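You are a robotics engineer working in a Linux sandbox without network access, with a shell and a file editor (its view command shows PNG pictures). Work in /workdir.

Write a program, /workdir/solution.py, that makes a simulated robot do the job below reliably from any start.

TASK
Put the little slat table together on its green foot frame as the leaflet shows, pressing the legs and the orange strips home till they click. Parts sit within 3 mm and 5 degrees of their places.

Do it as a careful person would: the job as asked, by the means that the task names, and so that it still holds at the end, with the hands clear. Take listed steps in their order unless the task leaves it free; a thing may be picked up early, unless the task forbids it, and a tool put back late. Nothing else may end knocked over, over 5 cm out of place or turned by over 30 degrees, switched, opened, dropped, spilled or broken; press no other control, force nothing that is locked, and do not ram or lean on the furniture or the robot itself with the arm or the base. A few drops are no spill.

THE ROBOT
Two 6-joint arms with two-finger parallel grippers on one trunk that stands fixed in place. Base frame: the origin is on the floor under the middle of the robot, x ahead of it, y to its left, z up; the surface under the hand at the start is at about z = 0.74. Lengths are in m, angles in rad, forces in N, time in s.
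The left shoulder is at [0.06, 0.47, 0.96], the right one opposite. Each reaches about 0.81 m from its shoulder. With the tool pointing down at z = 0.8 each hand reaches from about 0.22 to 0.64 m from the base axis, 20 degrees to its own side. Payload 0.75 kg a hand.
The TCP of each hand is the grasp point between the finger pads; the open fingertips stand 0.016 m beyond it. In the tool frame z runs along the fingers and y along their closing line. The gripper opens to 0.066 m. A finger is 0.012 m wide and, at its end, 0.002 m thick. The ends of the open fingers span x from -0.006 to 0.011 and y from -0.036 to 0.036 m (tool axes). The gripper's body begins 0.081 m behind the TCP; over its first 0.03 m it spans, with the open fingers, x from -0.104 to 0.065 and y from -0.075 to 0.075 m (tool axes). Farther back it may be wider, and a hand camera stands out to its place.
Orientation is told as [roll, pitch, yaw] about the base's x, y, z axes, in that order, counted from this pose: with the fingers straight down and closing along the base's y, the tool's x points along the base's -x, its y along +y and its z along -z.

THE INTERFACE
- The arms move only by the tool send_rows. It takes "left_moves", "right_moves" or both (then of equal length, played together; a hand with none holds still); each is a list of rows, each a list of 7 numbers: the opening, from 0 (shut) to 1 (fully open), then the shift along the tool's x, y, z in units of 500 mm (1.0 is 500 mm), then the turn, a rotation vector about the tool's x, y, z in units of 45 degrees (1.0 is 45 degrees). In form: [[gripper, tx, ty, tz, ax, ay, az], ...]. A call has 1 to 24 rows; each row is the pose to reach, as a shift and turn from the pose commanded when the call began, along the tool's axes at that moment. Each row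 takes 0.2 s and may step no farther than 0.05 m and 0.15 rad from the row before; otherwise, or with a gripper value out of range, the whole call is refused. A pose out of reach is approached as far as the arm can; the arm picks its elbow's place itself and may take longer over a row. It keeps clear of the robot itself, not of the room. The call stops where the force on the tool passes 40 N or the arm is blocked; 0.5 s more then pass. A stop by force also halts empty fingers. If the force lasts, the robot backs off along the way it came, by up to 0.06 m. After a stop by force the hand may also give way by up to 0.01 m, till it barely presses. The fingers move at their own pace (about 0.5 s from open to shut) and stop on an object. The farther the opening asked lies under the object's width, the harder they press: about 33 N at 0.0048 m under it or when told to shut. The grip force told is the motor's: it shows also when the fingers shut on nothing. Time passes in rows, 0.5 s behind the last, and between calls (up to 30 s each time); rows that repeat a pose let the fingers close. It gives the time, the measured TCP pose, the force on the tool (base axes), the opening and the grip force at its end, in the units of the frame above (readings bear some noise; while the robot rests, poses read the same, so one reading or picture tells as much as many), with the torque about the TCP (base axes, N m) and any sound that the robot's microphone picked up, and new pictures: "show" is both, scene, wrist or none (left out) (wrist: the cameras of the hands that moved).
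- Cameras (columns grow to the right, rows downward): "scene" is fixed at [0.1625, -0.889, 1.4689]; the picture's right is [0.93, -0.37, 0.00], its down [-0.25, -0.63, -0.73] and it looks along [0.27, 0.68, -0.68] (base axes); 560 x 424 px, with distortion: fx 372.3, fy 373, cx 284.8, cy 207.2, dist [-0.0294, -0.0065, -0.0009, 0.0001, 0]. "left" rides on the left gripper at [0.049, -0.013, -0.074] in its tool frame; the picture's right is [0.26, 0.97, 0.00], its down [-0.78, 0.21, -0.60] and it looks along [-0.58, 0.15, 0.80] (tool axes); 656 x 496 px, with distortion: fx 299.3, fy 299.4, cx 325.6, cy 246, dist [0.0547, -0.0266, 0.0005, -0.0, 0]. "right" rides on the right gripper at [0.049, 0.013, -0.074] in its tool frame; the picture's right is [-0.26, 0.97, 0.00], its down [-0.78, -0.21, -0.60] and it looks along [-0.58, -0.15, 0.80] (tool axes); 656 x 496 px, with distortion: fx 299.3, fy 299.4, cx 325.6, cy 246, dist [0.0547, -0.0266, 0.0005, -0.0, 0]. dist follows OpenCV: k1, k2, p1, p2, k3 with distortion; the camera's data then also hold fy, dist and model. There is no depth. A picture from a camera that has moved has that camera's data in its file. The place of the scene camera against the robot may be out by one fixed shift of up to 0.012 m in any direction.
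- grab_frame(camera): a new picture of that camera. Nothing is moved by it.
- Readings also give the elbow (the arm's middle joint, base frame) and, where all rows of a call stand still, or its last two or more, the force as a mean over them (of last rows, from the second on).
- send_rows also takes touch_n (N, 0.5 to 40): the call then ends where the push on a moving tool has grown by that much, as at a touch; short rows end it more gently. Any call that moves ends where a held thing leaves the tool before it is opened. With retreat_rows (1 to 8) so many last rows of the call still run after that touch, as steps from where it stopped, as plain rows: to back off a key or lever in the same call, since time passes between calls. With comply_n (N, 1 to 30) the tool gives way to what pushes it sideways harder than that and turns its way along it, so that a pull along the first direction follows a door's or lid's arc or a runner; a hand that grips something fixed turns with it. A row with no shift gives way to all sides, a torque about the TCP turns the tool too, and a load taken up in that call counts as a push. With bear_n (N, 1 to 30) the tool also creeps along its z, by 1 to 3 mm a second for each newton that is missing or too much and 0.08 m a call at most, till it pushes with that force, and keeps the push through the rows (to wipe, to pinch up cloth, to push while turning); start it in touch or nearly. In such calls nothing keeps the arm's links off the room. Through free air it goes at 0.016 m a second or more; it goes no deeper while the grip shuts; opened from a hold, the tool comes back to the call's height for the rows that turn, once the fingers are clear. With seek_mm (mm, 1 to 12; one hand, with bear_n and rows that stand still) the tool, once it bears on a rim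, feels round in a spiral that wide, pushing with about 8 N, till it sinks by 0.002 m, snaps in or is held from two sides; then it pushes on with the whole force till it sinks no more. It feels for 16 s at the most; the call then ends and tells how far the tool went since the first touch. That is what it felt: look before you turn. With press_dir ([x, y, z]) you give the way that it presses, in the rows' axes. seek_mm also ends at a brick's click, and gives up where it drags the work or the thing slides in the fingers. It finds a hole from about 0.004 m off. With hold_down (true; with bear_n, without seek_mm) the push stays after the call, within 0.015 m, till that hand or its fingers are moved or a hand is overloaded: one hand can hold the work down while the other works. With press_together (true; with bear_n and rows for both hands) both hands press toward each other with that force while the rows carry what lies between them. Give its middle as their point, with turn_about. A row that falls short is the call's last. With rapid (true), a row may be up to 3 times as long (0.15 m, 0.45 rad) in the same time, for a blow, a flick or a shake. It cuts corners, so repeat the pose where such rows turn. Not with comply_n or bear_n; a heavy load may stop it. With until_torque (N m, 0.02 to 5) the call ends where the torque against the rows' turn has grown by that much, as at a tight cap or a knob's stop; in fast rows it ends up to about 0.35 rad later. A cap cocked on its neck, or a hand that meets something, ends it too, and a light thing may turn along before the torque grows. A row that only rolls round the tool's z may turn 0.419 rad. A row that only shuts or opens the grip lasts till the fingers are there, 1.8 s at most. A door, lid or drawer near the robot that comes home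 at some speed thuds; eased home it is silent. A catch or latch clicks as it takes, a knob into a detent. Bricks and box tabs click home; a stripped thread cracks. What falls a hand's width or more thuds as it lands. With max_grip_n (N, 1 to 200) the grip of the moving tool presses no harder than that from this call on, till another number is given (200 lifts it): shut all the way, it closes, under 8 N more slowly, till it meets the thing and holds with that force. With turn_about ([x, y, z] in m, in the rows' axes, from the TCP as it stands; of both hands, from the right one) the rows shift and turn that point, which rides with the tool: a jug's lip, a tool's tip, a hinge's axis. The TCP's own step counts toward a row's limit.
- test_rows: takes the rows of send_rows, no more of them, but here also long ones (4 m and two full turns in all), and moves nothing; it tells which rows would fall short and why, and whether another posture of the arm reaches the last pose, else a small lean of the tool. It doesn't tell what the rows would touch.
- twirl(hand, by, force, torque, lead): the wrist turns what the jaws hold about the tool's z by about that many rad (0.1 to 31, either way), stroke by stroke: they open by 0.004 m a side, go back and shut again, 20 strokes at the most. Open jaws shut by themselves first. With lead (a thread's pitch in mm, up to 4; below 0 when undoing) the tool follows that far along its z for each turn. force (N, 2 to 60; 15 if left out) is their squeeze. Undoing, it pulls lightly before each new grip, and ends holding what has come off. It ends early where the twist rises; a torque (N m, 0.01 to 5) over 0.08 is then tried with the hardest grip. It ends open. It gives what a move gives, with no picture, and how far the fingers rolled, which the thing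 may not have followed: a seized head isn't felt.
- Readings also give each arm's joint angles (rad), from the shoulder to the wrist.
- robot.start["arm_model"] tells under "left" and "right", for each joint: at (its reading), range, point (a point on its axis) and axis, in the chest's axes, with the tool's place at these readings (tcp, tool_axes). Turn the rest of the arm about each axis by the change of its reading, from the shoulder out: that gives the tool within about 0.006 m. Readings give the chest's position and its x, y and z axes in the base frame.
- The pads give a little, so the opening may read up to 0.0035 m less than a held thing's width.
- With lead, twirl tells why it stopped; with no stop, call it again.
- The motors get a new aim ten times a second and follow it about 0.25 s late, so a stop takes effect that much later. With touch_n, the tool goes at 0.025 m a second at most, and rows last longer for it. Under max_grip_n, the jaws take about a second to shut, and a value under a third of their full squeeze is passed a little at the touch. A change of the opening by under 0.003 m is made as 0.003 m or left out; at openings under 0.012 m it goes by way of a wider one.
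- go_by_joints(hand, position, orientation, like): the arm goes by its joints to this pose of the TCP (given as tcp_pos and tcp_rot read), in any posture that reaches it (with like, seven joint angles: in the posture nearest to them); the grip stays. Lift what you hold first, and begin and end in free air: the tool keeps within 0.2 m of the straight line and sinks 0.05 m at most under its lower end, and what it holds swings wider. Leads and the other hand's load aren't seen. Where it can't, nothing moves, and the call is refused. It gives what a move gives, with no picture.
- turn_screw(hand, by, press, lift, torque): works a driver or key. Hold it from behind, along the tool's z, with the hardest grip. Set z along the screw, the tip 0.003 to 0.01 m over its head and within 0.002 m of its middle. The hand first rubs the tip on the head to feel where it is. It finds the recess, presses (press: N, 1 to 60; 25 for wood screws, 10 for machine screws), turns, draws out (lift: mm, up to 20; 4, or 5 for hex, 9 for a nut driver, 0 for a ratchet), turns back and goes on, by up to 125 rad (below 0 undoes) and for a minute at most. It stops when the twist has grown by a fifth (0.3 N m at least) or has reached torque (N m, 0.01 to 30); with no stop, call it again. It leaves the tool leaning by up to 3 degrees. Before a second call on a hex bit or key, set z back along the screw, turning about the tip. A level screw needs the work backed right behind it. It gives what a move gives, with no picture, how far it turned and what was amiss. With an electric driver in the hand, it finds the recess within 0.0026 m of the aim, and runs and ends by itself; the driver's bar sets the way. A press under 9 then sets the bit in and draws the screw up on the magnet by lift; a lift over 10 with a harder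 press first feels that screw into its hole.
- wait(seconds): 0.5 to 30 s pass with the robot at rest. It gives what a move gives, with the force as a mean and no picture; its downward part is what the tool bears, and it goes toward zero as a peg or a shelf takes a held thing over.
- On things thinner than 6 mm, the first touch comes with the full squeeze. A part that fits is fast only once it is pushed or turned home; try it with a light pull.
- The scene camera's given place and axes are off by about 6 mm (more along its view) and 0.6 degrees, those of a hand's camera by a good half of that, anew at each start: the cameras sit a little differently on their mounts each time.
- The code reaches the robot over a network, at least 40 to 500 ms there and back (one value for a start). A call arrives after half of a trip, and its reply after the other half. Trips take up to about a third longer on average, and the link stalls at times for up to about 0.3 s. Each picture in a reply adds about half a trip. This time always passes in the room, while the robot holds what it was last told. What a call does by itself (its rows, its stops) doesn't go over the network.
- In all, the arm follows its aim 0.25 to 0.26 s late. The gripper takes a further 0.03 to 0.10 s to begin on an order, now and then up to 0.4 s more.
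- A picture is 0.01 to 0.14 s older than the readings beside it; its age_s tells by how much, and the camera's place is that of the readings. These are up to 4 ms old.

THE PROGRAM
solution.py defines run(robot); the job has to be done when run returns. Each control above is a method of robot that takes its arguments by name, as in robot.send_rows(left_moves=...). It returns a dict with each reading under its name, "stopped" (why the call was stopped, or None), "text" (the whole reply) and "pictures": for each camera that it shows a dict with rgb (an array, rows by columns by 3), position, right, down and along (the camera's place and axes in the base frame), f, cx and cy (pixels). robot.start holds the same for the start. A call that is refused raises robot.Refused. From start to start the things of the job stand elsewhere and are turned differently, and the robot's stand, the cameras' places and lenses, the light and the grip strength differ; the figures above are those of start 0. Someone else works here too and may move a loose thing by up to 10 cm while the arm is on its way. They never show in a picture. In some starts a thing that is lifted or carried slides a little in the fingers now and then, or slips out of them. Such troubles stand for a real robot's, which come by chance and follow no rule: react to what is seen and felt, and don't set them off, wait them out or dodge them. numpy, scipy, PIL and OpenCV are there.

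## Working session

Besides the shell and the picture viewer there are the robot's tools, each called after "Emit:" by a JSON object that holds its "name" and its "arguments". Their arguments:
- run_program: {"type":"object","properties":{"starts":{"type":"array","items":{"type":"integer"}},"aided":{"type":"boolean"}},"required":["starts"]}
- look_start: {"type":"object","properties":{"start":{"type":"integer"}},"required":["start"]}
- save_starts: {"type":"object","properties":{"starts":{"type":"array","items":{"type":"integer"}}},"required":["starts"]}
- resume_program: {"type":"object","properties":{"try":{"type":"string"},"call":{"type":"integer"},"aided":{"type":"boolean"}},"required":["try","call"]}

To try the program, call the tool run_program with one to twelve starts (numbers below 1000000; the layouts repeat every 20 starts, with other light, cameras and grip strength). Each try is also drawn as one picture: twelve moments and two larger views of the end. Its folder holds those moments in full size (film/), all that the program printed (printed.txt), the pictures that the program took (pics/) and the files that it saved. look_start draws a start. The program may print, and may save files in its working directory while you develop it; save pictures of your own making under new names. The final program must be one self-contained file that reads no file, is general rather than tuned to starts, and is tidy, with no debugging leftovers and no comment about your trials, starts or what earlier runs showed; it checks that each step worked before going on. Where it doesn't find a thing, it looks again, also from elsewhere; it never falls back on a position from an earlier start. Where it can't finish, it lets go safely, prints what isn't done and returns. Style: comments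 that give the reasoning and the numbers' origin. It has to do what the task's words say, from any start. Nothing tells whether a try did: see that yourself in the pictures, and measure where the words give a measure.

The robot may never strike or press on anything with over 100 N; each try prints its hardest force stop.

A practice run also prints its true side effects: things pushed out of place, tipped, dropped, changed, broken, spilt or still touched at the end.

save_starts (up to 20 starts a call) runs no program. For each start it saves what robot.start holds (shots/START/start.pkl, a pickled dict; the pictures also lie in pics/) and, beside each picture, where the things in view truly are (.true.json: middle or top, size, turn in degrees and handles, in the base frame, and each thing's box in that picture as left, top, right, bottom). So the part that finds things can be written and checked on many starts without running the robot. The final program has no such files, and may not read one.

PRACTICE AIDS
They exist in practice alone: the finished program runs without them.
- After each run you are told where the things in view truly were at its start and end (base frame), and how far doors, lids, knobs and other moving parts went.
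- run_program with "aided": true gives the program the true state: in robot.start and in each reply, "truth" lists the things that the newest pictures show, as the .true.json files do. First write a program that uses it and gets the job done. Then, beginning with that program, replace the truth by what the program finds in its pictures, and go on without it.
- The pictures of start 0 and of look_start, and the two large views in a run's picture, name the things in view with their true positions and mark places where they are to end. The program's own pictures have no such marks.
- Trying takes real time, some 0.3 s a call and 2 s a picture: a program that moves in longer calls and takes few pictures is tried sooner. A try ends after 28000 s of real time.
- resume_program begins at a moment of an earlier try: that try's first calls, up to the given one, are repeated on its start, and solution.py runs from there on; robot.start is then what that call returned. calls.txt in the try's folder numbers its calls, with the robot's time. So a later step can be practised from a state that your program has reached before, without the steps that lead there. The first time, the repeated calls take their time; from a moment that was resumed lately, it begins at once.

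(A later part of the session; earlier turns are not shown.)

Emit:
{"name": "run_program", "arguments": {"starts": [927,935,920,923,925,926,928,930,933,934,938,942]}}

```text
start 927: the program ran to its end; ended at 1314 s after 907 calls; force stops 0; side effects: none; picture: runs/051_start927/film.png
truly, at the start (base frame, m): foot frame middle [0.435, -0.07, 0.757], turned -90.0 degrees; pegged rail middle [0.347, -0.526, 0.754], turned -44.0 degrees; pegged rail middle [0.325, -0.307, 0.754], turned -122.0 degrees; dark slat middle [0.417, 0.287, 0.756], turned -8.0 degrees; pale slat middle [0.425, 0.336, 0.756], turned -8.0 degrees; pale slat middle [0.41, 0.237, 0.756], turned -8.0 degrees; pale slat middle [0.403, 0.188, 0.756], turned -8.0 degrees; pale slat middle [0.389, 0.089, 0.756], turned -8.0 degrees; dark slat middle [0.396, 0.138, 0.756], turned -8.0 degrees; table leg middle [0.528, -0.287, 0.797], turned -93.0 degrees; table leg middle [0.525, -0.337, 0.797], turned -93.0 degrees; table leg middle [0.522, -0.387, 0.797], turned -93.0 degrees; table leg middle [0.519, -0.437, 0.797], turned -93.0 degrees; keeper strip middle [0.518, -0.209, 0.746], turned 90.0 degrees; keeper strip middle [0.64, -0.429, 0.746], turned -151.0 degrees; slat rest middle [0.407, 0.213, 0.746], turned -98.0 degrees
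truly, at the end (base frame, m): foot frame middle [0.388, -0.108, 0.757], turned -55.0 degrees; pegged rail middle [0.333, -0.031, 0.856], turned -55.0 degrees; pegged rail middle [0.442, -0.186, 0.856], turned -55.0 degrees; dark slat middle [0.457, -0.059, 0.861], turned -55.0 degrees; pale slat middle [0.429, -0.079, 0.861], turned -55.0 degrees; pale slat middle [0.374, -0.117, 0.861], turned -55.0 degrees; pale slat middle [0.345, -0.138, 0.861], turned -55.0 degrees; pale slat middle [0.401, -0.099, 0.861], turned -55.0 degrees; dark slat middle [0.317, -0.158, 0.861], turned -55.0 degrees; table leg middle [0.387, -0.225, 0.803], turned -85.0 degrees; table leg middle [0.498, -0.147, 0.803], turned -113.0 degrees; table leg middle [0.389, 0.009, 0.803], turned -71.0 degrees; keeper strip middle [0.333, -0.031, 0.871], turned 125.0 degrees; keeper strip middle [0.442, -0.186, 0.871], turned -55.0 degrees; leg holder middle [0.524, -0.363, 0.753], turned -93.0 degrees; slat rest middle [0.407, 0.213, 0.746], turned -98.0 degrees
Fitting a leg: the leg does not go onto its seat.
Fitting a leg: the leg does not go onto its seat.
Fitting a leg: the leg does not go onto its seat.
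Fitting a strip: the strip is not where it was.

start 935: the program ran to its end; ended at 688 s after 528 calls; force stops 0; side effects: none; picture: runs/051_start935/film.png
truly, at the start (base frame, m): foot frame middle [0.456, -0.009, 0.757], turned -177.0 degrees; pegged rail middle [0.245, -0.081, 0.754], turned 37.0 degrees; pegged rail middle [0.557, -0.321, 0.754], turned -3.0 degrees; dark slat middle [0.341, 0.371, 0.756], turned 13.0 degrees; pale slat middle [0.329, 0.42, 0.756], turned 13.0 degrees; pale slat middle [0.352, 0.322, 0.756], turned 13.0 degrees; pale slat middle [0.363, 0.273, 0.756], turned 13.0 degrees; pale slat middle [0.385, 0.176, 0.756], turned 13.0 degrees; dark slat middle [0.374, 0.225, 0.756], turned 13.0 degrees; table leg middle [0.488, -0.181, 0.797], turned -88.0 degrees; table leg middle [0.489, -0.231, 0.797], turned -88.0 degrees; table leg middle [0.49, -0.281, 0.797], turned -88.0 degrees; table leg middle [0.492, -0.331, 0.797], turned -88.0 degrees; keeper strip middle [0.323, -0.221, 0.746], turned -83.0 degrees; keeper strip middle [0.281, -0.384, 0.746], turned -113.0 degrees; leg holder middle [0.49, -0.256, 0.753], turned -88.0 degrees
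truly, at the end (base frame, m): foot frame middle [0.431, 0.001, 0.757], turned 130.0 degrees; pegged rail middle [0.37, 0.073, 0.856], turned -50.0 degrees; pegged rail middle [0.492, -0.072, 0.856], turned -50.0 degrees; dark slat middle [0.496, 0.055, 0.861], turned -50.0 degrees; pale slat middle [0.418, -0.011, 0.861], turned -49.0 degrees; pale slat middle [0.47, 0.034, 0.861], turned -50.0 degrees; pale slat middle [0.392, -0.032, 0.861], turned -50.0 degrees; pale slat middle [0.443, 0.012, 0.861], turned -50.0 degrees; dark slat middle [0.365, -0.054, 0.861], turned -50.0 degrees; table leg middle [0.544, -0.028, 0.803], turned -35.0 degrees; table leg middle [0.44, -0.115, 0.803], turned -80.0 degrees; keeper strip middle [0.37, 0.073, 0.871], turned -50.0 degrees; keeper strip middle [0.492, -0.072, 0.871], turned 130.0 degrees; slat rest middle [0.357, 0.298, 0.746], turned -77.0 degrees; leg holder middle [0.489, -0.256, 0.753], turned -88.0 degrees
Fitting a pale slat: the left arm stopped: stopped in row 4 (left hand): the held thing left the tool; the commanded pose is now the measured one.

start 920: the program ran to its end; ended at 812 s after 624 calls; force stops 0; side effects: none; picture: runs/051_start920/film.png
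truly, at the start (base frame, m): foot frame middle [0.511, -0.075, 0.757], turned 13.0 degrees; pegged rail middle [0.389, -0.305, 0.754], turned -111.0 degrees; pegged rail middle [0.454, -0.521, 0.754], turned -73.0 degrees; dark slat middle [0.516, 0.328, 0.756], turned -2.0 degrees; pale slat middle [0.518, 0.378, 0.756], turned -2.0 degrees; pale slat middle [0.515, 0.278, 0.756], turned -2.0 degrees; pale slat middle [0.513, 0.228, 0.756], turned -2.0 degrees; pale slat middle [0.51, 0.128, 0.756], turned -2.0 degrees; dark slat middle [0.511, 0.178, 0.756], turned -2.0 degrees; table leg middle [0.607, -0.28, 0.797], turned -112.0 degrees; table leg middle [0.588, -0.327, 0.797], turned -112.0 degrees; table leg middle [0.57, -0.373, 0.797], turned -112.0 degrees; table leg middle [0.551, -0.419, 0.797], turned -112.0 degrees; keeper strip middle [0.297, -0.061, 0.746], turned 26.0 degrees; keeper strip middle [0.296, -0.527, 0.746], turned -7.0 degrees; slat rest middle [0.514, 0.253, 0.746], turned -92.0 degrees
truly, at the end (base frame, m): foot frame middle [0.373, -0.077, 0.757], turned 120.0 degrees; pegged rail middle [0.42, -0.16, 0.856], turned 120.0 degrees; pegged rail middle [0.326, 0.005, 0.856], turned -60.0 degrees; dark slat middle [0.299, -0.12, 0.861], turned -61.0 degrees; pale slat middle [0.328, -0.102, 0.861], turned -61.0 degrees; pale slat middle [0.358, -0.087, 0.861], turned -60.0 degrees; pale slat middle [0.418, -0.052, 0.861], turned -61.0 degrees; pale slat middle [0.388, -0.069, 0.861], turned -60.0 degrees; dark slat middle [0.448, -0.035, 0.861], turned -61.0 degrees; table leg middle [0.36, -0.193, 0.803], turned -98.0 degrees; table leg middle [0.479, -0.126, 0.803], turned -93.0 degrees; keeper strip middle [0.326, 0.005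, 0.871], turned -60.0 degrees; keeper strip middle [0.42, -0.16, 0.871], turned 120.0 degrees; leg holder middle [0.576, -0.351, 0.753], turned -112.0 degrees; slat rest middle [0.514, 0.253, 0.746], turned -92.0 degrees
Moving the strip: the right arm stopped: stopped in row 4 (right hand): the held thing left the tool; the commanded pose is now the measured one.
Setting a strip right: the fingers did not close on the strip.
Moving the strip: the right arm stopped: stopped in row 4 (right hand): the held thing left the tool; the commanded pose is now the measured one.
Setting a strip right: the right hand has met something.

start 923: the program ran to its end; ended at 807 s after 491 calls; force stops 0; side effects: none; picture: runs/051_start923/film.png
truly, at the start (base frame, m): foot frame middle [0.454, 0.027, 0.757], turned 174.0 degrees; pegged rail middle [0.285, -0.188, 0.754], turned -81.0 degrees; pegged rail middle [0.333, -0.308, 0.754], turned -91.0 degrees; dark slat middle [0.396, 0.396, 0.756], turned -19.0 degrees; pale slat middle [0.412, 0.443, 0.756], turned -19.0 degrees; pale slat middle [0.38, 0.349, 0.756], turned -19.0 degrees; pale slat middle [0.364, 0.301, 0.756], turned -19.0 degrees; pale slat middle [0.332, 0.206, 0.756], turned -19.0 degrees; dark slat middle [0.348, 0.254, 0.756], turned -19.0 degrees; table leg middle [0.512, -0.155, 0.797], turned -97.0 degrees; table leg middle [0.505, -0.205, 0.797], turned -97.0 degrees; table leg middle [0.499, -0.254, 0.797], turned -97.0 degrees; table leg middle [0.493, -0.304, 0.797], turned -97.0 degrees; keeper strip middle [0.301, -0.265, 0.746], turned -91.0 degrees; keeper strip middle [0.318, -0.391, 0.746], turned -115.0 degrees; slat rest middle [0.372, 0.325, 0.746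], turned -109.0 degrees
truly, at the end (base frame, m): foot frame middle [0.364, -0.004, 0.757], turned 150.0 degrees; pegged rail middle [0.282, 0.043, 0.856], turned -30.0 degrees; pegged rail middle [0.446, -0.052, 0.856], turned -30.0 degrees; dark slat middle [0.321, -0.079, 0.861], turned -30.0 degrees; pale slat middle [0.339, -0.049, 0.861], turned -30.0 degrees; pale slat middle [0.355, -0.019, 0.861], turned -30.0 degrees; pale slat middle [0.372, 0.01, 0.861], turned -30.0 degrees; pale slat middle [0.39, 0.04, 0.861], turned -30.0 degrees; dark slat middle [0.407, 0.07, 0.861], turned -30.0 degrees; table leg middle [0.316, 0.103, 0.803], turned -71.0 degrees; table leg middle [0.481, 0.008, 0.803], turned -104.0 degrees; keeper strip middle [0.282, 0.043, 0.872], turned 150.0 degrees; keeper strip middle [0.446, -0.052, 0.871], turned -30.0 degrees; slat rest middle [0.372, 0.325, 0.746], turned -109.0 degrees; leg holder middle [0.5, -0.231, 0.753], turned -97.0 degrees

start 925: the program ran to its end; ended at 895 s after 734 calls; force stops 0; side effects: none; picture: runs/051_start925/film.png
truly, at the start (base frame, m): foot frame middle [0.325, -0.043, 0.757], turned 1.0 degrees; pegged rail middle [0.278, -0.187, 0.754], turned -99.0 degrees; pegged rail middle [0.31, -0.354, 0.754], turned -88.0 degrees; dark slat middle [0.406, 0.377, 0.756], turned 1.0 degrees; pale slat middle [0.406, 0.427, 0.756], turned 1.0 degrees; pale slat middle [0.407, 0.327, 0.756], turned 1.0 degrees; pale slat middle [0.408, 0.277, 0.756], turned 1.0 degrees; pale slat middle [0.409, 0.177, 0.756], turned 1.0 degrees; dark slat middle [0.408, 0.227, 0.756], turned 1.0 degrees; table leg middle [0.496, -0.215, 0.797], turned -88.0 degrees; table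 leg middle [0.497, -0.265, 0.797], turned -88.0 degrees; table leg middle [0.499, -0.315, 0.797], turned -88.0 degrees; table leg middle [0.5, -0.365, 0.797], turned -88.0 degrees; keeper strip middle [0.305, -0.275, 0.746], turned -96.0 degrees; keeper strip middle [0.367, -0.495, 0.746], turned -75.0 degrees; slat rest middle [0.407, 0.302, 0.746], turned -89.0 degrees
truly, at the end (base frame, m): foot frame middle [0.34, -0.003, 0.757], turned -30.0 degrees; pegged rail middle [0.258, 0.043, 0.856], turned 150.0 degrees; pegged rail middle [0.422, -0.051, 0.856], turned -30.0 degrees; dark slat middle [0.297, -0.078, 0.861], turned -30.0 degrees; pale slat middle [0.313, -0.049, 0.861], turned -30.0 degrees; pale slat middle [0.349, 0.01, 0.861], turned -30.0 degrees; pale slat middle [0.331, -0.018, 0.861], turned -30.0 degrees; pale slat middle [0.365, 0.04, 0.861], turned 150.0 degrees; dark slat middle [0.382, 0.07, 0.861], turned -30.0 degrees; table leg middle [0.456, 0.008, 0.803], turned -33.0 degrees; table leg middle [0.291, 0.103, 0.803], turned -59.0 degrees; keeper strip middle [0.258, 0.043, 0.871], turned -30.0 degrees; keeper strip middle [0.422, -0.051, 0.871], turned -30.0 degrees; slat rest middle [0.407, 0.302, 0.746], turned -89.0 degrees; leg holder middle [0.497, -0.291, 0.753], turned -87.0 degrees
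Fitting a strip: the right arm stopped: stopped in row 1 (right hand): the held thing left the tool; the commanded pose is now the measured one.

start 926: the program ran to its end; ended at 762 s after 504 calls; force stops 0; side effects: none; picture: runs/051_start926/film.png
truly, at the start (base frame, m): foot frame middle [0.417, -0.085, 0.757], turned -1.0 degrees; pegged rail middle [0.278, -0.288, 0.754], turned -102.0 degrees; pegged rail middle [0.289, -0.481, 0.754], turned -88.0 degrees; dark slat middle [0.417, 0.329, 0.756], turned -7.0 degrees; pale slat middle [0.423, 0.378, 0.756], turned -7.0 degrees; pale slat middle [0.411, 0.279, 0.756], turned -7.0 degrees; pale slat middle [0.405, 0.229, 0.756], turned -7.0 degrees; pale slat middle [0.393, 0.13, 0.756], turned -7.0 degrees; dark slat middle [0.399, 0.18, 0.756], turned -7.0 degrees; table leg middle [0.505, -0.248, 0.797], turned -76.0 degrees; table leg middle [0.517, -0.296, 0.797], turned -76.0 degrees; table leg middle [0.529, -0.345, 0.797], turned -76.0 degrees; table leg middle [0.542, -0.393, 0.797], turned -76.0 degrees; keeper strip middle [0.338, -0.377, 0.746], turned -71.0 degrees; keeper strip middle [0.411, -0.552, 0.746], turned -90.0 degrees; leg holder middle [0.523, -0.32, 0.753], turned -76.0 degrees
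truly, at the end (base frame, m): foot frame middle [0.346, -0.078, 0.757], turned 110.0 degrees; pegged rail middle [0.315, 0.011, 0.856], turned 109.0 degrees; pegged rail middle [0.378, -0.168, 0.856], turned -71.0 degrees; dark slat middle [0.266, -0.107, 0.861], turned -71.0 degrees; pale slat middle [0.331, -0.085, 0.861], turned -71.0 degrees; pale slat middle [0.363, -0.073, 0.861], turned -71.0 degrees; pale slat middle [0.395, -0.062, 0.861], turned -71.0 degrees; pale slat middle [0.299, -0.096, 0.861], turned -71.0 degrees; dark slat middle [0.427, -0.051, 0.861], turned -71.0 degrees; table leg middle [0.313, -0.19, 0.803], turned -55.0 degrees; table leg middle [0.25, -0.011, 0.803], turned -41.0 degrees; table leg middle [0.441, -0.145, 0.803], turned -56.0 degrees; keeper strip middle [0.378, -0.168, 0.871], turned -71.0 degrees; keeper strip middle [0.315, 0.011, 0.871], turned -70.0 degrees; slat rest middle [0.408, 0.254, 0.746], turned -97.0 degrees; leg holder middle [0.522, -0.321, 0.753], turned -76.0 degrees
Fitting a pale slat: the left arm stopped: stopped in row 5 (left hand): the held thing left the tool; the commanded pose is now the measured one.

start 928: the program ran to its end; ended at 792 s after 519 calls; force stops 0; side effects: none; picture: runs/051_start928/film.png
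truly, at the start (base frame, m): foot frame middle [0.518, 0.019, 0.757], turned -105.0 degrees; pegged rail middle [0.329, -0.157, 0.754], turned -80.0 degrees; pegged rail middle [0.369, -0.278, 0.754], turned -95.0 degrees; dark slat middle [0.401, 0.4, 0.756], turned 11.0 degrees; pale slat middle [0.392, 0.45, 0.756], turned 11.0 degrees; pale slat middle [0.411, 0.351, 0.756], turned 11.0 degrees; pale slat middle [0.42, 0.302, 0.756], turned 11.0 degrees; pale slat middle [0.439, 0.204, 0.756], turned 11.0 degrees; dark slat middle [0.43, 0.253, 0.756], turned 11.0 degrees; table leg middle [0.563, -0.187, 0.797], turned -97.0 degrees; table leg middle [0.557, -0.237, 0.797], turned -97.0 degrees; table leg middle [0.55, -0.286, 0.797], turned -97.0 degrees; table leg middle [0.544, -0.336, 0.797], turned -97.0 degrees; keeper strip middle [0.39, -0.443, 0.746], turned 82.0 degrees; keeper strip middle [0.377, -0.366, 0.746], turned -92.0 degrees; slat rest middle [0.416, 0.327, 0.746], turned -79.0 degrees
truly, at the end (base frame, m): foot frame middle [0.359, 0.013, 0.757], turned 160.0 degrees; pegged rail middle [0.448, -0.02, 0.856], turned -20.0 degrees; pegged rail middle [0.27, 0.045, 0.856], turned -20.0 degrees; dark slat middle [0.388, 0.093, 0.861], turned -20.0 degrees; pale slat middle [0.342, -0.037, 0.861], turned -20.0 degrees; pale slat middle [0.353, -0.003, 0.861], turned -20.0 degrees; pale slat middle [0.365, 0.028, 0.861], turned -20.0 degrees; pale slat middle [0.377, 0.06, 0.861], turned 160.0 degrees; dark slat middle [0.329, -0.068, 0.861], turned -20.0 degrees; table leg middle [0.472, 0.044, 0.803], turned -49.0 degrees; table leg middle [0.293, 0.109, 0.803], turned -65.0 degrees; keeper strip middle [0.448, -0.02, 0.871], turned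 160.0 degrees; keeper strip middle [0.27, 0.045, 0.871], turned -20.0 degrees; slat rest middle [0.416, 0.327, 0.746], turned -79.0 degrees; leg holder middle [0.551, -0.263, 0.753], turned -97.0 degrees

start 930: the program ran to its end; ended at 676 s after 527 calls; force stops 0; side effects: none; picture: runs/051_start930/film.png
truly, at the start (base frame, m): foot frame middle [0.481, 0.019, 0.757], turned -100.0 degrees; pegged rail middle [0.398, -0.156, 0.754], turned -89.0 degrees; pegged rail middle [0.416, -0.504, 0.754], turned 102.0 degrees; dark slat middle [0.52, 0.398, 0.756], turned -15.0 degrees; pale slat middle [0.533, 0.446, 0.756], turned -15.0 degrees; pale slat middle [0.507, 0.35, 0.756], turned -15.0 degrees; pale slat middle [0.494, 0.301, 0.756], turned -15.0 degrees; pale slat middle [0.467, 0.205, 0.756], turned -15.0 degrees; dark slat middle [0.48, 0.253, 0.756], turned -15.0 degrees; table leg middle [0.568, -0.211, 0.797], turned -76.0 degrees; table leg middle [0.58, -0.26, 0.797], turned -76.0 degrees; table leg middle [0.592, -0.308, 0.797], turned -76.0 degrees; table leg middle [0.604, -0.357, 0.797], turned -76.0 degrees; keeper strip middle [0.415, -0.27, 0.746], turned -63.0 degrees; keeper strip middle [0.407, -0.4, 0.746], turned -64.0 degrees; slat rest middle [0.5, 0.325, 0.746], turned -105.0 degrees
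truly, at the end (base frame, m): foot frame middle [0.426, -0.002, 0.757], turned -19.0 degrees; pegged rail middle [0.515, -0.034, 0.856], turned -19.0 degrees; pegged rail middle [0.337, 0.03, 0.856], turned 161.0 degrees; dark slat middle [0.455, 0.078, 0.861], turned -19.0 degrees; pale slat middle [0.41, -0.05, 0.861], turned -19.0 degrees; pale slat middle [0.432, 0.014, 0.861], turned -20.0 degrees; pale slat middle [0.42, -0.018, 0.861], turned -20.0 degrees; pale slat middle [0.443, 0.046, 0.861], turned -20.0 degrees; dark slat middle [0.399, -0.082, 0.861], turned -20.0 degrees; table leg middle [0.539, 0.031, 0.803], turned -19.0 degrees; table leg middle [0.359, 0.094, 0.803], turned -22.0 degrees; table leg middle [0.493, -0.097, 0.803], turned -36.0 degrees; keeper strip middle [0.515, -0.034, 0.871], turned -20.0 degrees; keeper strip middle [0.337, 0.03, 0.871], turned -19.0 degrees; slat rest middle [0.5, 0.325, 0.746], turned -105.0 degrees; leg holder middle [0.584, -0.284, 0.753], turned -76.0 degrees

start 933: the program ran to its end; ended at 742 s after 525 calls; force stops 0; side effects: none; picture: runs/051_start933/film.png
truly, at the start (base frame, m): foot frame middle [0.339, -0.071, 0.757], turned -13.0 degrees; pegged rail middle [0.32, -0.249, 0.754], turned -100.0 degrees; pegged rail middle [0.299, -0.368, 0.754], turned -89.0 degrees; dark slat middle [0.345, 0.351, 0.756], turned 14.0 degrees; pale slat middle [0.333, 0.399, 0.756], turned 14.0 degrees; pale slat middle [0.357, 0.302, 0.756], turned 14.0 degrees; pale slat middle [0.369, 0.254, 0.756], turned 14.0 degrees; pale slat middle [0.393, 0.156, 0.756], turned 14.0 degrees; dark slat middle [0.381, 0.205, 0.756], turned 14.0 degrees; table leg middle [0.527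, -0.291, 0.797], turned -91.0 degrees; table leg middle [0.527, -0.341, 0.797], turned -91.0 degrees; table leg middle [0.526, -0.391, 0.797], turned -91.0 degrees; table leg middle [0.526, -0.441, 0.797], turned -91.0 degrees; keeper strip middle [0.278, -0.317, 0.746], turned -91.0 degrees; keeper strip middle [0.267, -0.499, 0.746], turned 166.0 degrees; slat rest middle [0.363, 0.278, 0.746], turned -76.0 degrees
truly, at the end (base frame, m): foot frame middle [0.327, -0.054, 0.757], turned 110.0 degrees; pegged rail middle [0.36, -0.143, 0.856], turned 110.0 degrees; pegged rail middle [0.295, 0.035, 0.856], turned -70.0 degrees; dark slat middle [0.247, -0.083, 0.861], turned -70.0 degrees; pale slat middle [0.311, -0.06, 0.861], turned -70.0 degrees; pale slat middle [0.344, -0.048, 0.861], turned -70.0 degrees; pale slat middle [0.375, -0.037, 0.861], turned -70.0 degrees; pale slat middle [0.279, -0.072, 0.861], turned 110.0 degrees; dark slat middle [0.406, -0.025, 0.861], turned -70.0 degrees; table leg middle [0.295, -0.166, 0.803], turned -52.0 degrees; table leg middle [0.231, 0.012, 0.803], turned -40.0 degrees; keeper strip middle [0.295, 0.035, 0.871], turned -70.0 degrees; keeper strip middle [0.36, -0.143, 0.871], turned -70.0 degrees; slat rest middle [0.363, 0.278, 0.746], turned -76.0 degrees; leg holder middle [0.526, -0.366, 0.753], turned -89.0 degrees
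Fitting a strip: the strip is not where it was.

start 934: the program ran to its end; ended at 780 s after 572 calls; force stops 0; side effects: none; picture: runs/051_start934/film.png
truly, at the start (base frame, m): foot frame middle [0.472, 0.079, 0.757], turned -11.0 degrees; pegged rail middle [0.304, -0.129, 0.754], turned -70.0 degrees; pegged rail middle [0.575, -0.349, 0.754], turned -83.0 degrees; dark slat middle [0.391, 0.465, 0.756], turned 3.0 degrees; pale slat middle [0.388, 0.514, 0.756], turned 3.0 degrees; pale slat middle [0.393, 0.415, 0.756], turned 3.0 degrees; pale slat middle [0.396, 0.365, 0.756], turned 3.0 degrees; pale slat middle [0.401, 0.265, 0.756], turned 3.0 degrees; dark slat middle [0.398, 0.315, 0.756], turned 3.0 degrees; table leg middle [0.508, -0.104, 0.797], turned -106.0 degrees; table leg middle [0.494, -0.152, 0.797], turned -106.0 degrees; table leg middle [0.481, -0.201, 0.797], turned -106.0 degrees; table leg middle [0.467, -0.249, 0.797], turned -106.0 degrees; keeper strip middle [0.278, 0.113, 0.746], turned 18.0 degrees; keeper strip middle [0.334, -0.349, 0.746], turned 66.0 degrees; leg holder middle [0.487, -0.177, 0.753], turned -106.0 degrees
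truly, at the end (base frame, m): foot frame middle [0.328, 0.038, 0.757], turned -10.0 degrees; pegged rail middle [0.235, 0.053, 0.856], turned 170.0 degrees; pegged rail middle [0.422, 0.022, 0.856], turned -10.0 degrees; dark slat middle [0.343, 0.122, 0.861], turned -10.0 degrees; pale slat middle [0.32, -0.014, 0.861], turned -10.0 degrees; pale slat middle [0.337, 0.088, 0.861], turned -10.0 degrees; pale slat middle [0.332, 0.053, 0.861], turned -10.0 degrees; pale slat middle [0.326, 0.02, 0.861], turned -10.0 degrees; dark slat middle [0.314, -0.047, 0.861], turned -10.0 degrees; table leg middle [0.433, 0.089, 0.803], turned -52.0 degrees; table leg middle [0.245, 0.121, 0.803], turned -57.0 degrees; keeper strip middle [0.422, 0.022, 0.871], turned -10.0 degrees; keeper strip middle [0.235, 0.053, 0.871], turned 170.0 degrees; slat rest middle [0.395, 0.39, 0.746], turned -87.0 degrees; leg holder middle [0.484, -0.18, 0.753], turned -105.0 degrees
Fitting a rail: the rail is not where it was.

start 938: the program ran to its end; ended at 700 s after 504 calls; force stops 0; side effects: none; picture: runs/051_start938/film.png
truly, at the start (base frame, m): foot frame middle [0.382, -0.126, 0.757], turned -99.0 degrees; pegged rail middle [0.279, -0.36, 0.754], turned -88.0 degrees; pegged rail middle [0.304, -0.433, 0.754], turned -90.0 degrees; dark slat middle [0.409, 0.275, 0.756], turned -13.0 degrees; pale slat middle [0.42, 0.324, 0.756], turned -13.0 degrees; pale slat middle [0.397, 0.227, 0.756], turned -13.0 degrees; pale slat middle [0.386, 0.178, 0.756], turned -13.0 degrees; pale slat middle [0.363, 0.081, 0.756], turned -13.0 degrees; dark slat middle [0.374, 0.129, 0.756], turned -13.0 degrees; table leg middle [0.478, -0.306, 0.797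], turned -85.0 degrees; table leg middle [0.482, -0.356, 0.797], turned -85.0 degrees; table leg middle [0.486, -0.406, 0.797], turned -85.0 degrees; table leg middle [0.49, -0.456, 0.797], turned -85.0 degrees; keeper strip middle [0.314, -0.56, 0.746], turned 80.0 degrees; keeper strip middle [0.261, -0.495, 0.746], turned -97.0 degrees; leg holder middle [0.484, -0.381, 0.753], turned -85.0 degrees
truly, at the end (base frame, m): foot frame middle [0.338, -0.118, 0.757], turned -71.0 degrees; pegged rail middle [0.37, -0.207, 0.856], turned -71.0 degrees; pegged rail middle [0.307, -0.029, 0.856], turned -71.0 degrees; dark slat middle [0.258, -0.146, 0.861], turned -71.0 degrees; pale slat middle [0.291, -0.135, 0.861], turned -71.0 degrees; pale slat middle [0.323, -0.123, 0.861], turned -70.0 degrees; pale slat middle [0.355, -0.113, 0.861], turned -71.0 degrees; pale slat middle [0.387, -0.101, 0.861], turned -70.0 degrees; dark slat middle [0.419, -0.089, 0.861], turned -70.0 degrees; table leg middle [0.305, -0.23, 0.803], turned -55.0 degrees; table leg middle [0.242, -0.051, 0.803], turned -41.0 degrees; table leg middle [0.434, -0.185, 0.803], turned -101.0 degrees; keeper strip middle [0.37, -0.207, 0.871], turned 109.0 degrees; keeper strip middle [0.307, -0.029, 0.871], turned -70.0 degrees; leg holder middle [0.483, -0.381, 0.753], turned -86.0 degrees; slat rest middle [0.392, 0.202, 0.746], turned -103.0 degrees

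start 942: the program ran to its end; ended at 650 s after 514 calls; force stops 0; side effects: none; picture: runs/051_start942/film.png
truly, at the start (base frame, m): foot frame middle [0.472, -0.013, 0.757], turned 94.0 degrees; pegged rail middle [0.393, -0.429, 0.754], turned -98.0 degrees; pegged rail middle [0.363, -0.327, 0.754], turned -93.0 degrees; dark slat middle [0.37, 0.381, 0.756], turned 6.0 degrees; pale slat middle [0.365, 0.431, 0.756], turned 6.0 degrees; pale slat middle [0.375, 0.331, 0.756], turned 6.0 degrees; pale slat middle [0.38, 0.282, 0.756], turned 6.0 degrees; pale slat middle [0.39, 0.182, 0.756], turned 6.0 degrees; dark slat middle [0.385, 0.232, 0.756], turned 6.0 degrees; table leg middle [0.566, -0.174, 0.797], turned -94.0 degrees; table leg middle [0.563, -0.224, 0.797], turned -94.0 degrees; table leg middle [0.559, -0.273, 0.797], turned -94.0 degrees; table leg middle [0.555, -0.323, 0.797], turned -94.0 degrees; keeper strip middle [0.291, -0.143, 0.746], turned 160.0 degrees; keeper strip middle [0.338, -0.376, 0.746], turned -89.0 degrees; slat rest middle [0.377, 0.306, 0.746], turned -84.0 degrees
truly, at the end (base frame, m): foot frame middle [0.445, -0.013, 0.757], turned 130.0 degrees; pegged rail middle [0.384, 0.06, 0.856], turned -50.0 degrees; pegged rail middle [0.506, -0.085, 0.856], turned -50.0 degrees; dark slat middle [0.509, 0.043, 0.861], turned -50.0 degrees; pale slat middle [0.484, 0.02, 0.861], turned -50.0 degrees; pale slat middle [0.432, -0.024, 0.861], turned -50.0 degrees; pale slat middle [0.406, -0.045, 0.861], turned -50.0 degrees; pale slat middle [0.459, -0.001, 0.861], turned -50.0 degrees; dark slat middle [0.38, -0.068, 0.861], turned -50.0 degrees; table leg middle [0.435, 0.104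, 0.803], turned -34.0 degrees; table leg middle [0.454, -0.129, 0.803], turned -80.0 degrees; keeper strip middle [0.384, 0.06, 0.871], turned 130.0 degrees; keeper strip middle [0.506, -0.085, 0.871], turned -50.0 degrees; slat rest middle [0.377, 0.306, 0.746], turned -84.0 degrees; leg holder middle [0.558, -0.25, 0.753], turned -94.0 degrees
```

```bash
cd /workdir && cmp solution.py dev/final_v8.py && echo same && wc -l solution.py && ls runs | tail -15 && ls runs/051_start927 && cat runs/051_start927/printed.txt && grep -nE "open\(|truth|pickle|np\.load|imread|imwrite" solution.py
```

```text
same
1914 solution.py
048_start915
049_start907
050_start907
051_start920
051_start923
051_start925
051_start926
051_start927
051_start928
051_start930
051_start933
051_start934
051_start935
051_start938
051_start942
calls.txt
film
film.png
pics
printed.txt
solution.py
Fitting a leg: the leg does not go onto its seat.
Fitting a leg: the leg does not go onto its seat.
Fitting a leg: the leg does not go onto its seat.
Fitting a strip: the strip is not where it was.
```

View /workdir/runs/051_start927/film.png

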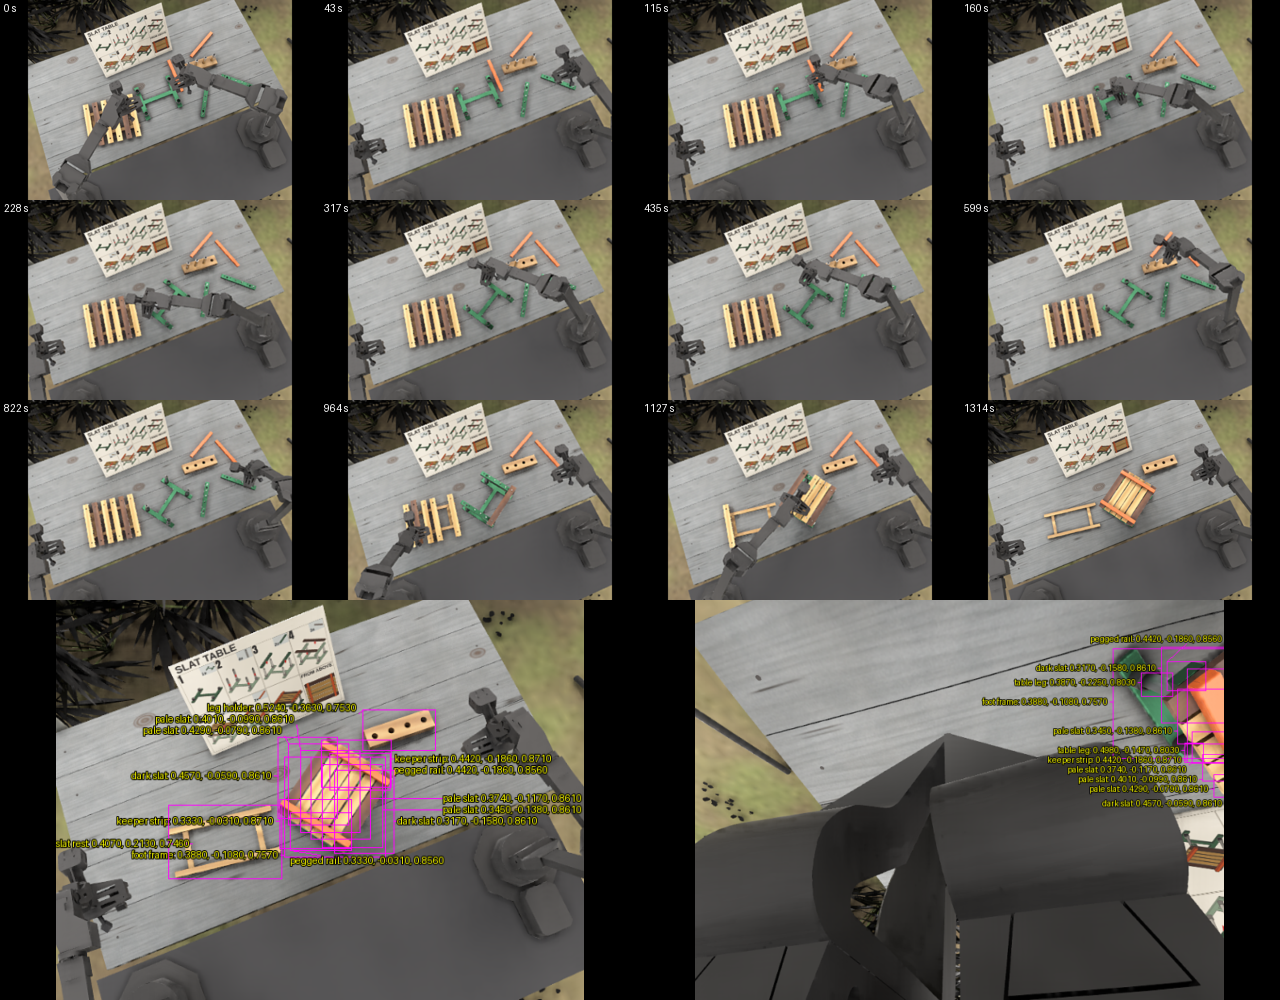

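View /workdir/runs/051_start920/film.png

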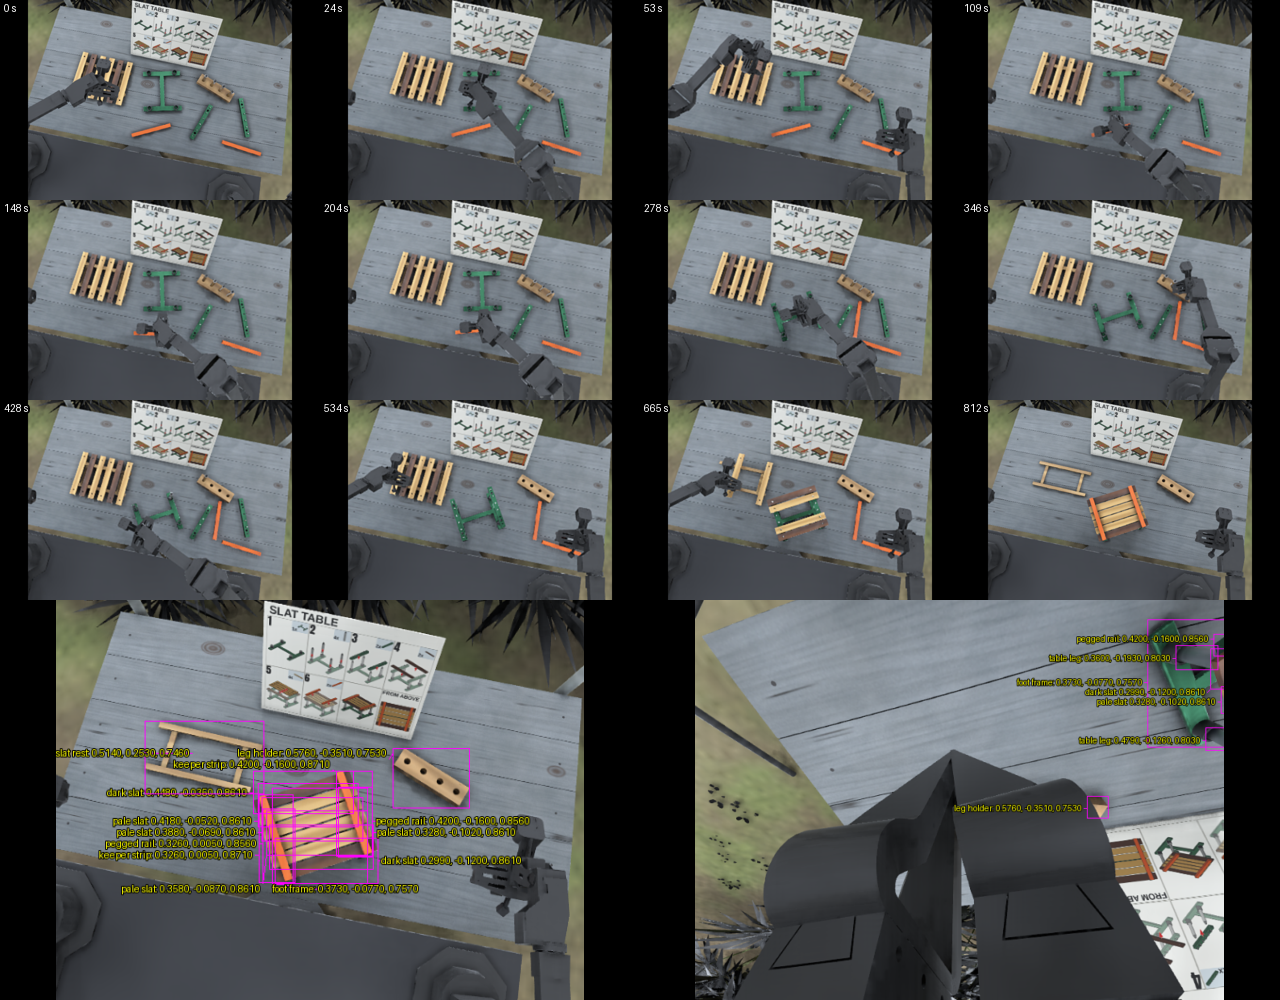

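```bash
cd /workdir && for d in runs/051_*; do echo "== $d  $(cmp -s $d/solution.py solution.py && echo same-file)"; cat $d/printed.txt; done; echo; wc -l runs/051_start927/calls.txt; awk 'NR>60 && NR<200' runs/051_start927/calls.txt | cut -c1-150 | head -140; grep -n "does not go onto its seat" solution.py
```

```text
== runs/051_start920  same-file
Moving the strip: the right arm stopped: stopped in row 4 (right hand): the held thing left the tool; the commanded pose is now the measured one.
Setting a strip right: the fingers did not close on the strip.
Moving the strip: the right arm stopped: stopped in row 4 (right hand): the held thing left the tool; the commanded pose is now the measured one.
Setting a strip right: the right hand has met something.
== runs/051_start923  same-file
== runs/051_start925  same-file
Fitting a strip: the right arm stopped: stopped in row 1 (right hand): the held thing left the tool; the commanded pose is now the measured one.
== runs/051_start926  same-file
Fitting a pale slat: the left arm stopped: stopped in row 5 (left hand): the held thing left the tool; the commanded pose is now the measured one.
== runs/051_start927  same-file
Fitting a leg: the leg does not go onto its seat.
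Fitting a leg: the leg does not go onto its seat.
Fitting a leg: the leg does not go onto its seat.
Fitting a strip: the strip is not where it was.
== runs/051_start928  same-file
== runs/051_start930  same-file
== runs/051_start933  same-file
Fitting a strip: the strip is not where it was.
== runs/051_start934  same-file
Fitting a rail: the rail is not where it was.
== runs/051_start935  same-file
Fitting a pale slat: the left arm stopped: stopped in row 4 (left hand): the held thing left the tool; the commanded pose is now the measured one.
== runs/051_start938  same-file
== runs/051_start942  same-file

907 runs/051_start927/calls.txt
61 151.8 s send_rows
62 152.2 s grab_frame
63 153.7 s send_rows
64 154.0 s grab_frame
65 155.5 s send_rows
66 156.0 s grab_frame
67 157.3 s send_rows
68 158.6 s send_rows
69 160.3 s send_rows
70 165.0 s send_rows
71 165.4 s grab_frame
72 167.1 s send_rows
73 168.2 s send_rows
74 169.5 s send_rows
75 170.8 s send_rows
76 172.3 s send_rows
77 181.1 s send_rows
78 182.1 s send_rows
79 182.5 s grab_frame
80 183.8 s send_rows
81 184.2 s grab_frame
82 186.3 s send_rows
83 186.7 s grab_frame
84 188.0 s send_rows
85 189.3 s send_rows
86 191.3 s send_rows
87 197.2 s send_rows
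88 198.7 s send_rows
89 199.1 s grab_frame
90 201.0 s send_rows
91 202.3 s send_rows
92 202.7 s grab_frame
93 204.3 s send_rows
94 205.3 s send_rows
95 206.4 s send_rows
96 207.6 s send_rows
97 208.7 s send_rows
98 209.8 s send_rows
99 210.9 s send_rows
100 212.1 s send_rows
101 213.4 s send_rows
102 214.5 s send_rows
103 215.6 s send_rows
104 216.6 s send_rows
105 217.0 s grab_frame
106 219.9 s send_rows
107 221.0 s send_rows
108 222.0 s send_rows
109 223.1 s send_rows
110 224.3 s send_rows
111 228.1 s send_rows
112 229.4 s send_rows
113 231.6 s send_rows
114 232.6 s send_rows
115 233.8 s send_rows
116 234.9 s send_rows
117 236.3 s send_rows
118 237.9 s send_rows
119 239.0 s send_rows
120 240.1 s send_rows
121 241.2 s send_rows
122 245.9 s send_rows
123 247.2 s send_rows
124 248.9 s send_rows
125 255.6 s send_rows
126 256.0 s grab_frame
127 257.3 s send_rows
128 257.6 s grab_frame
129 259.7 s send_rows
130 260.1 s grab_frame
131 261.4 s send_rows
132 262.7 s send_rows
133 264.0 s send_rows
134 265.7 s send_rows
135 270.1 s send_rows
136 270.5 s grab_frame
137 272.2 s send_rows
138 273.6 s send_rows
139 273.9 s grab_frame
140 275.6 s send_rows
141 276.7 s send_rows
142 277.8 s send_rows
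143 278.9 s send_rows
144 280.1 s send_rows
145 281.2 s send_rows
146 282.3 s send_rows
147 283.4 s send_rows
148 284.5 s send_rows
149 285.6 s send_rows
150 286.7 s send_rows
151 287.8 s send_rows
152 288.2 s grab_frame
153 289.9 s send_rows
154 291.3 s send_rows
155 291.7 s grab_frame
156 294.4 s send_rows
157 294.8 s grab_frame
158 296.5 s send_rows
159 297.8 s send_rows
160 298.9 s send_rows
161 300.1 s send_rows
162 301.2 s send_rows
163 302.3 s send_rows
164 303.4 s send_rows
165 304.5 s send_rows
166 305.6 s send_rows
167 305.9 s grab_frame
168 307.5 s send_rows
169 308.6 s send_rows
170 308.9 s grab_frame
171 311.6 s send_rows
172 311.9 s grab_frame
173 313.4 s send_rows
174 314.6 s send_rows
175 315.7 s send_rows
176 316.7 s send_rows
177 317.9 s send_rows
178 319.0 s send_rows
179 320.3 s send_rows
180 321.4 s send_rows
181 322.4 s send_rows
182 323.6 s send_rows
183 324.0 s grab_frame
184 325.8 s send_rows
185 327.0 s send_rows
186 327.4 s grab_frame
187 329.9 s send_rows
188 330.3 s grab_frame
189 331.8 s send_rows
190 333.0 s send_rows
191 334.1 s send_rows
192 335.1 s send_rows
193 336.2 s send_rows
194 337.3 s send_rows
195 338.4 s send_rows
196 339.6 s send_rows
197 340.6 s send_rows
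198 341.9 s send_rows
199 343.0 s send_rows
1783:        raise Trouble(f"the {kind.name} does not go onto its seat")
```

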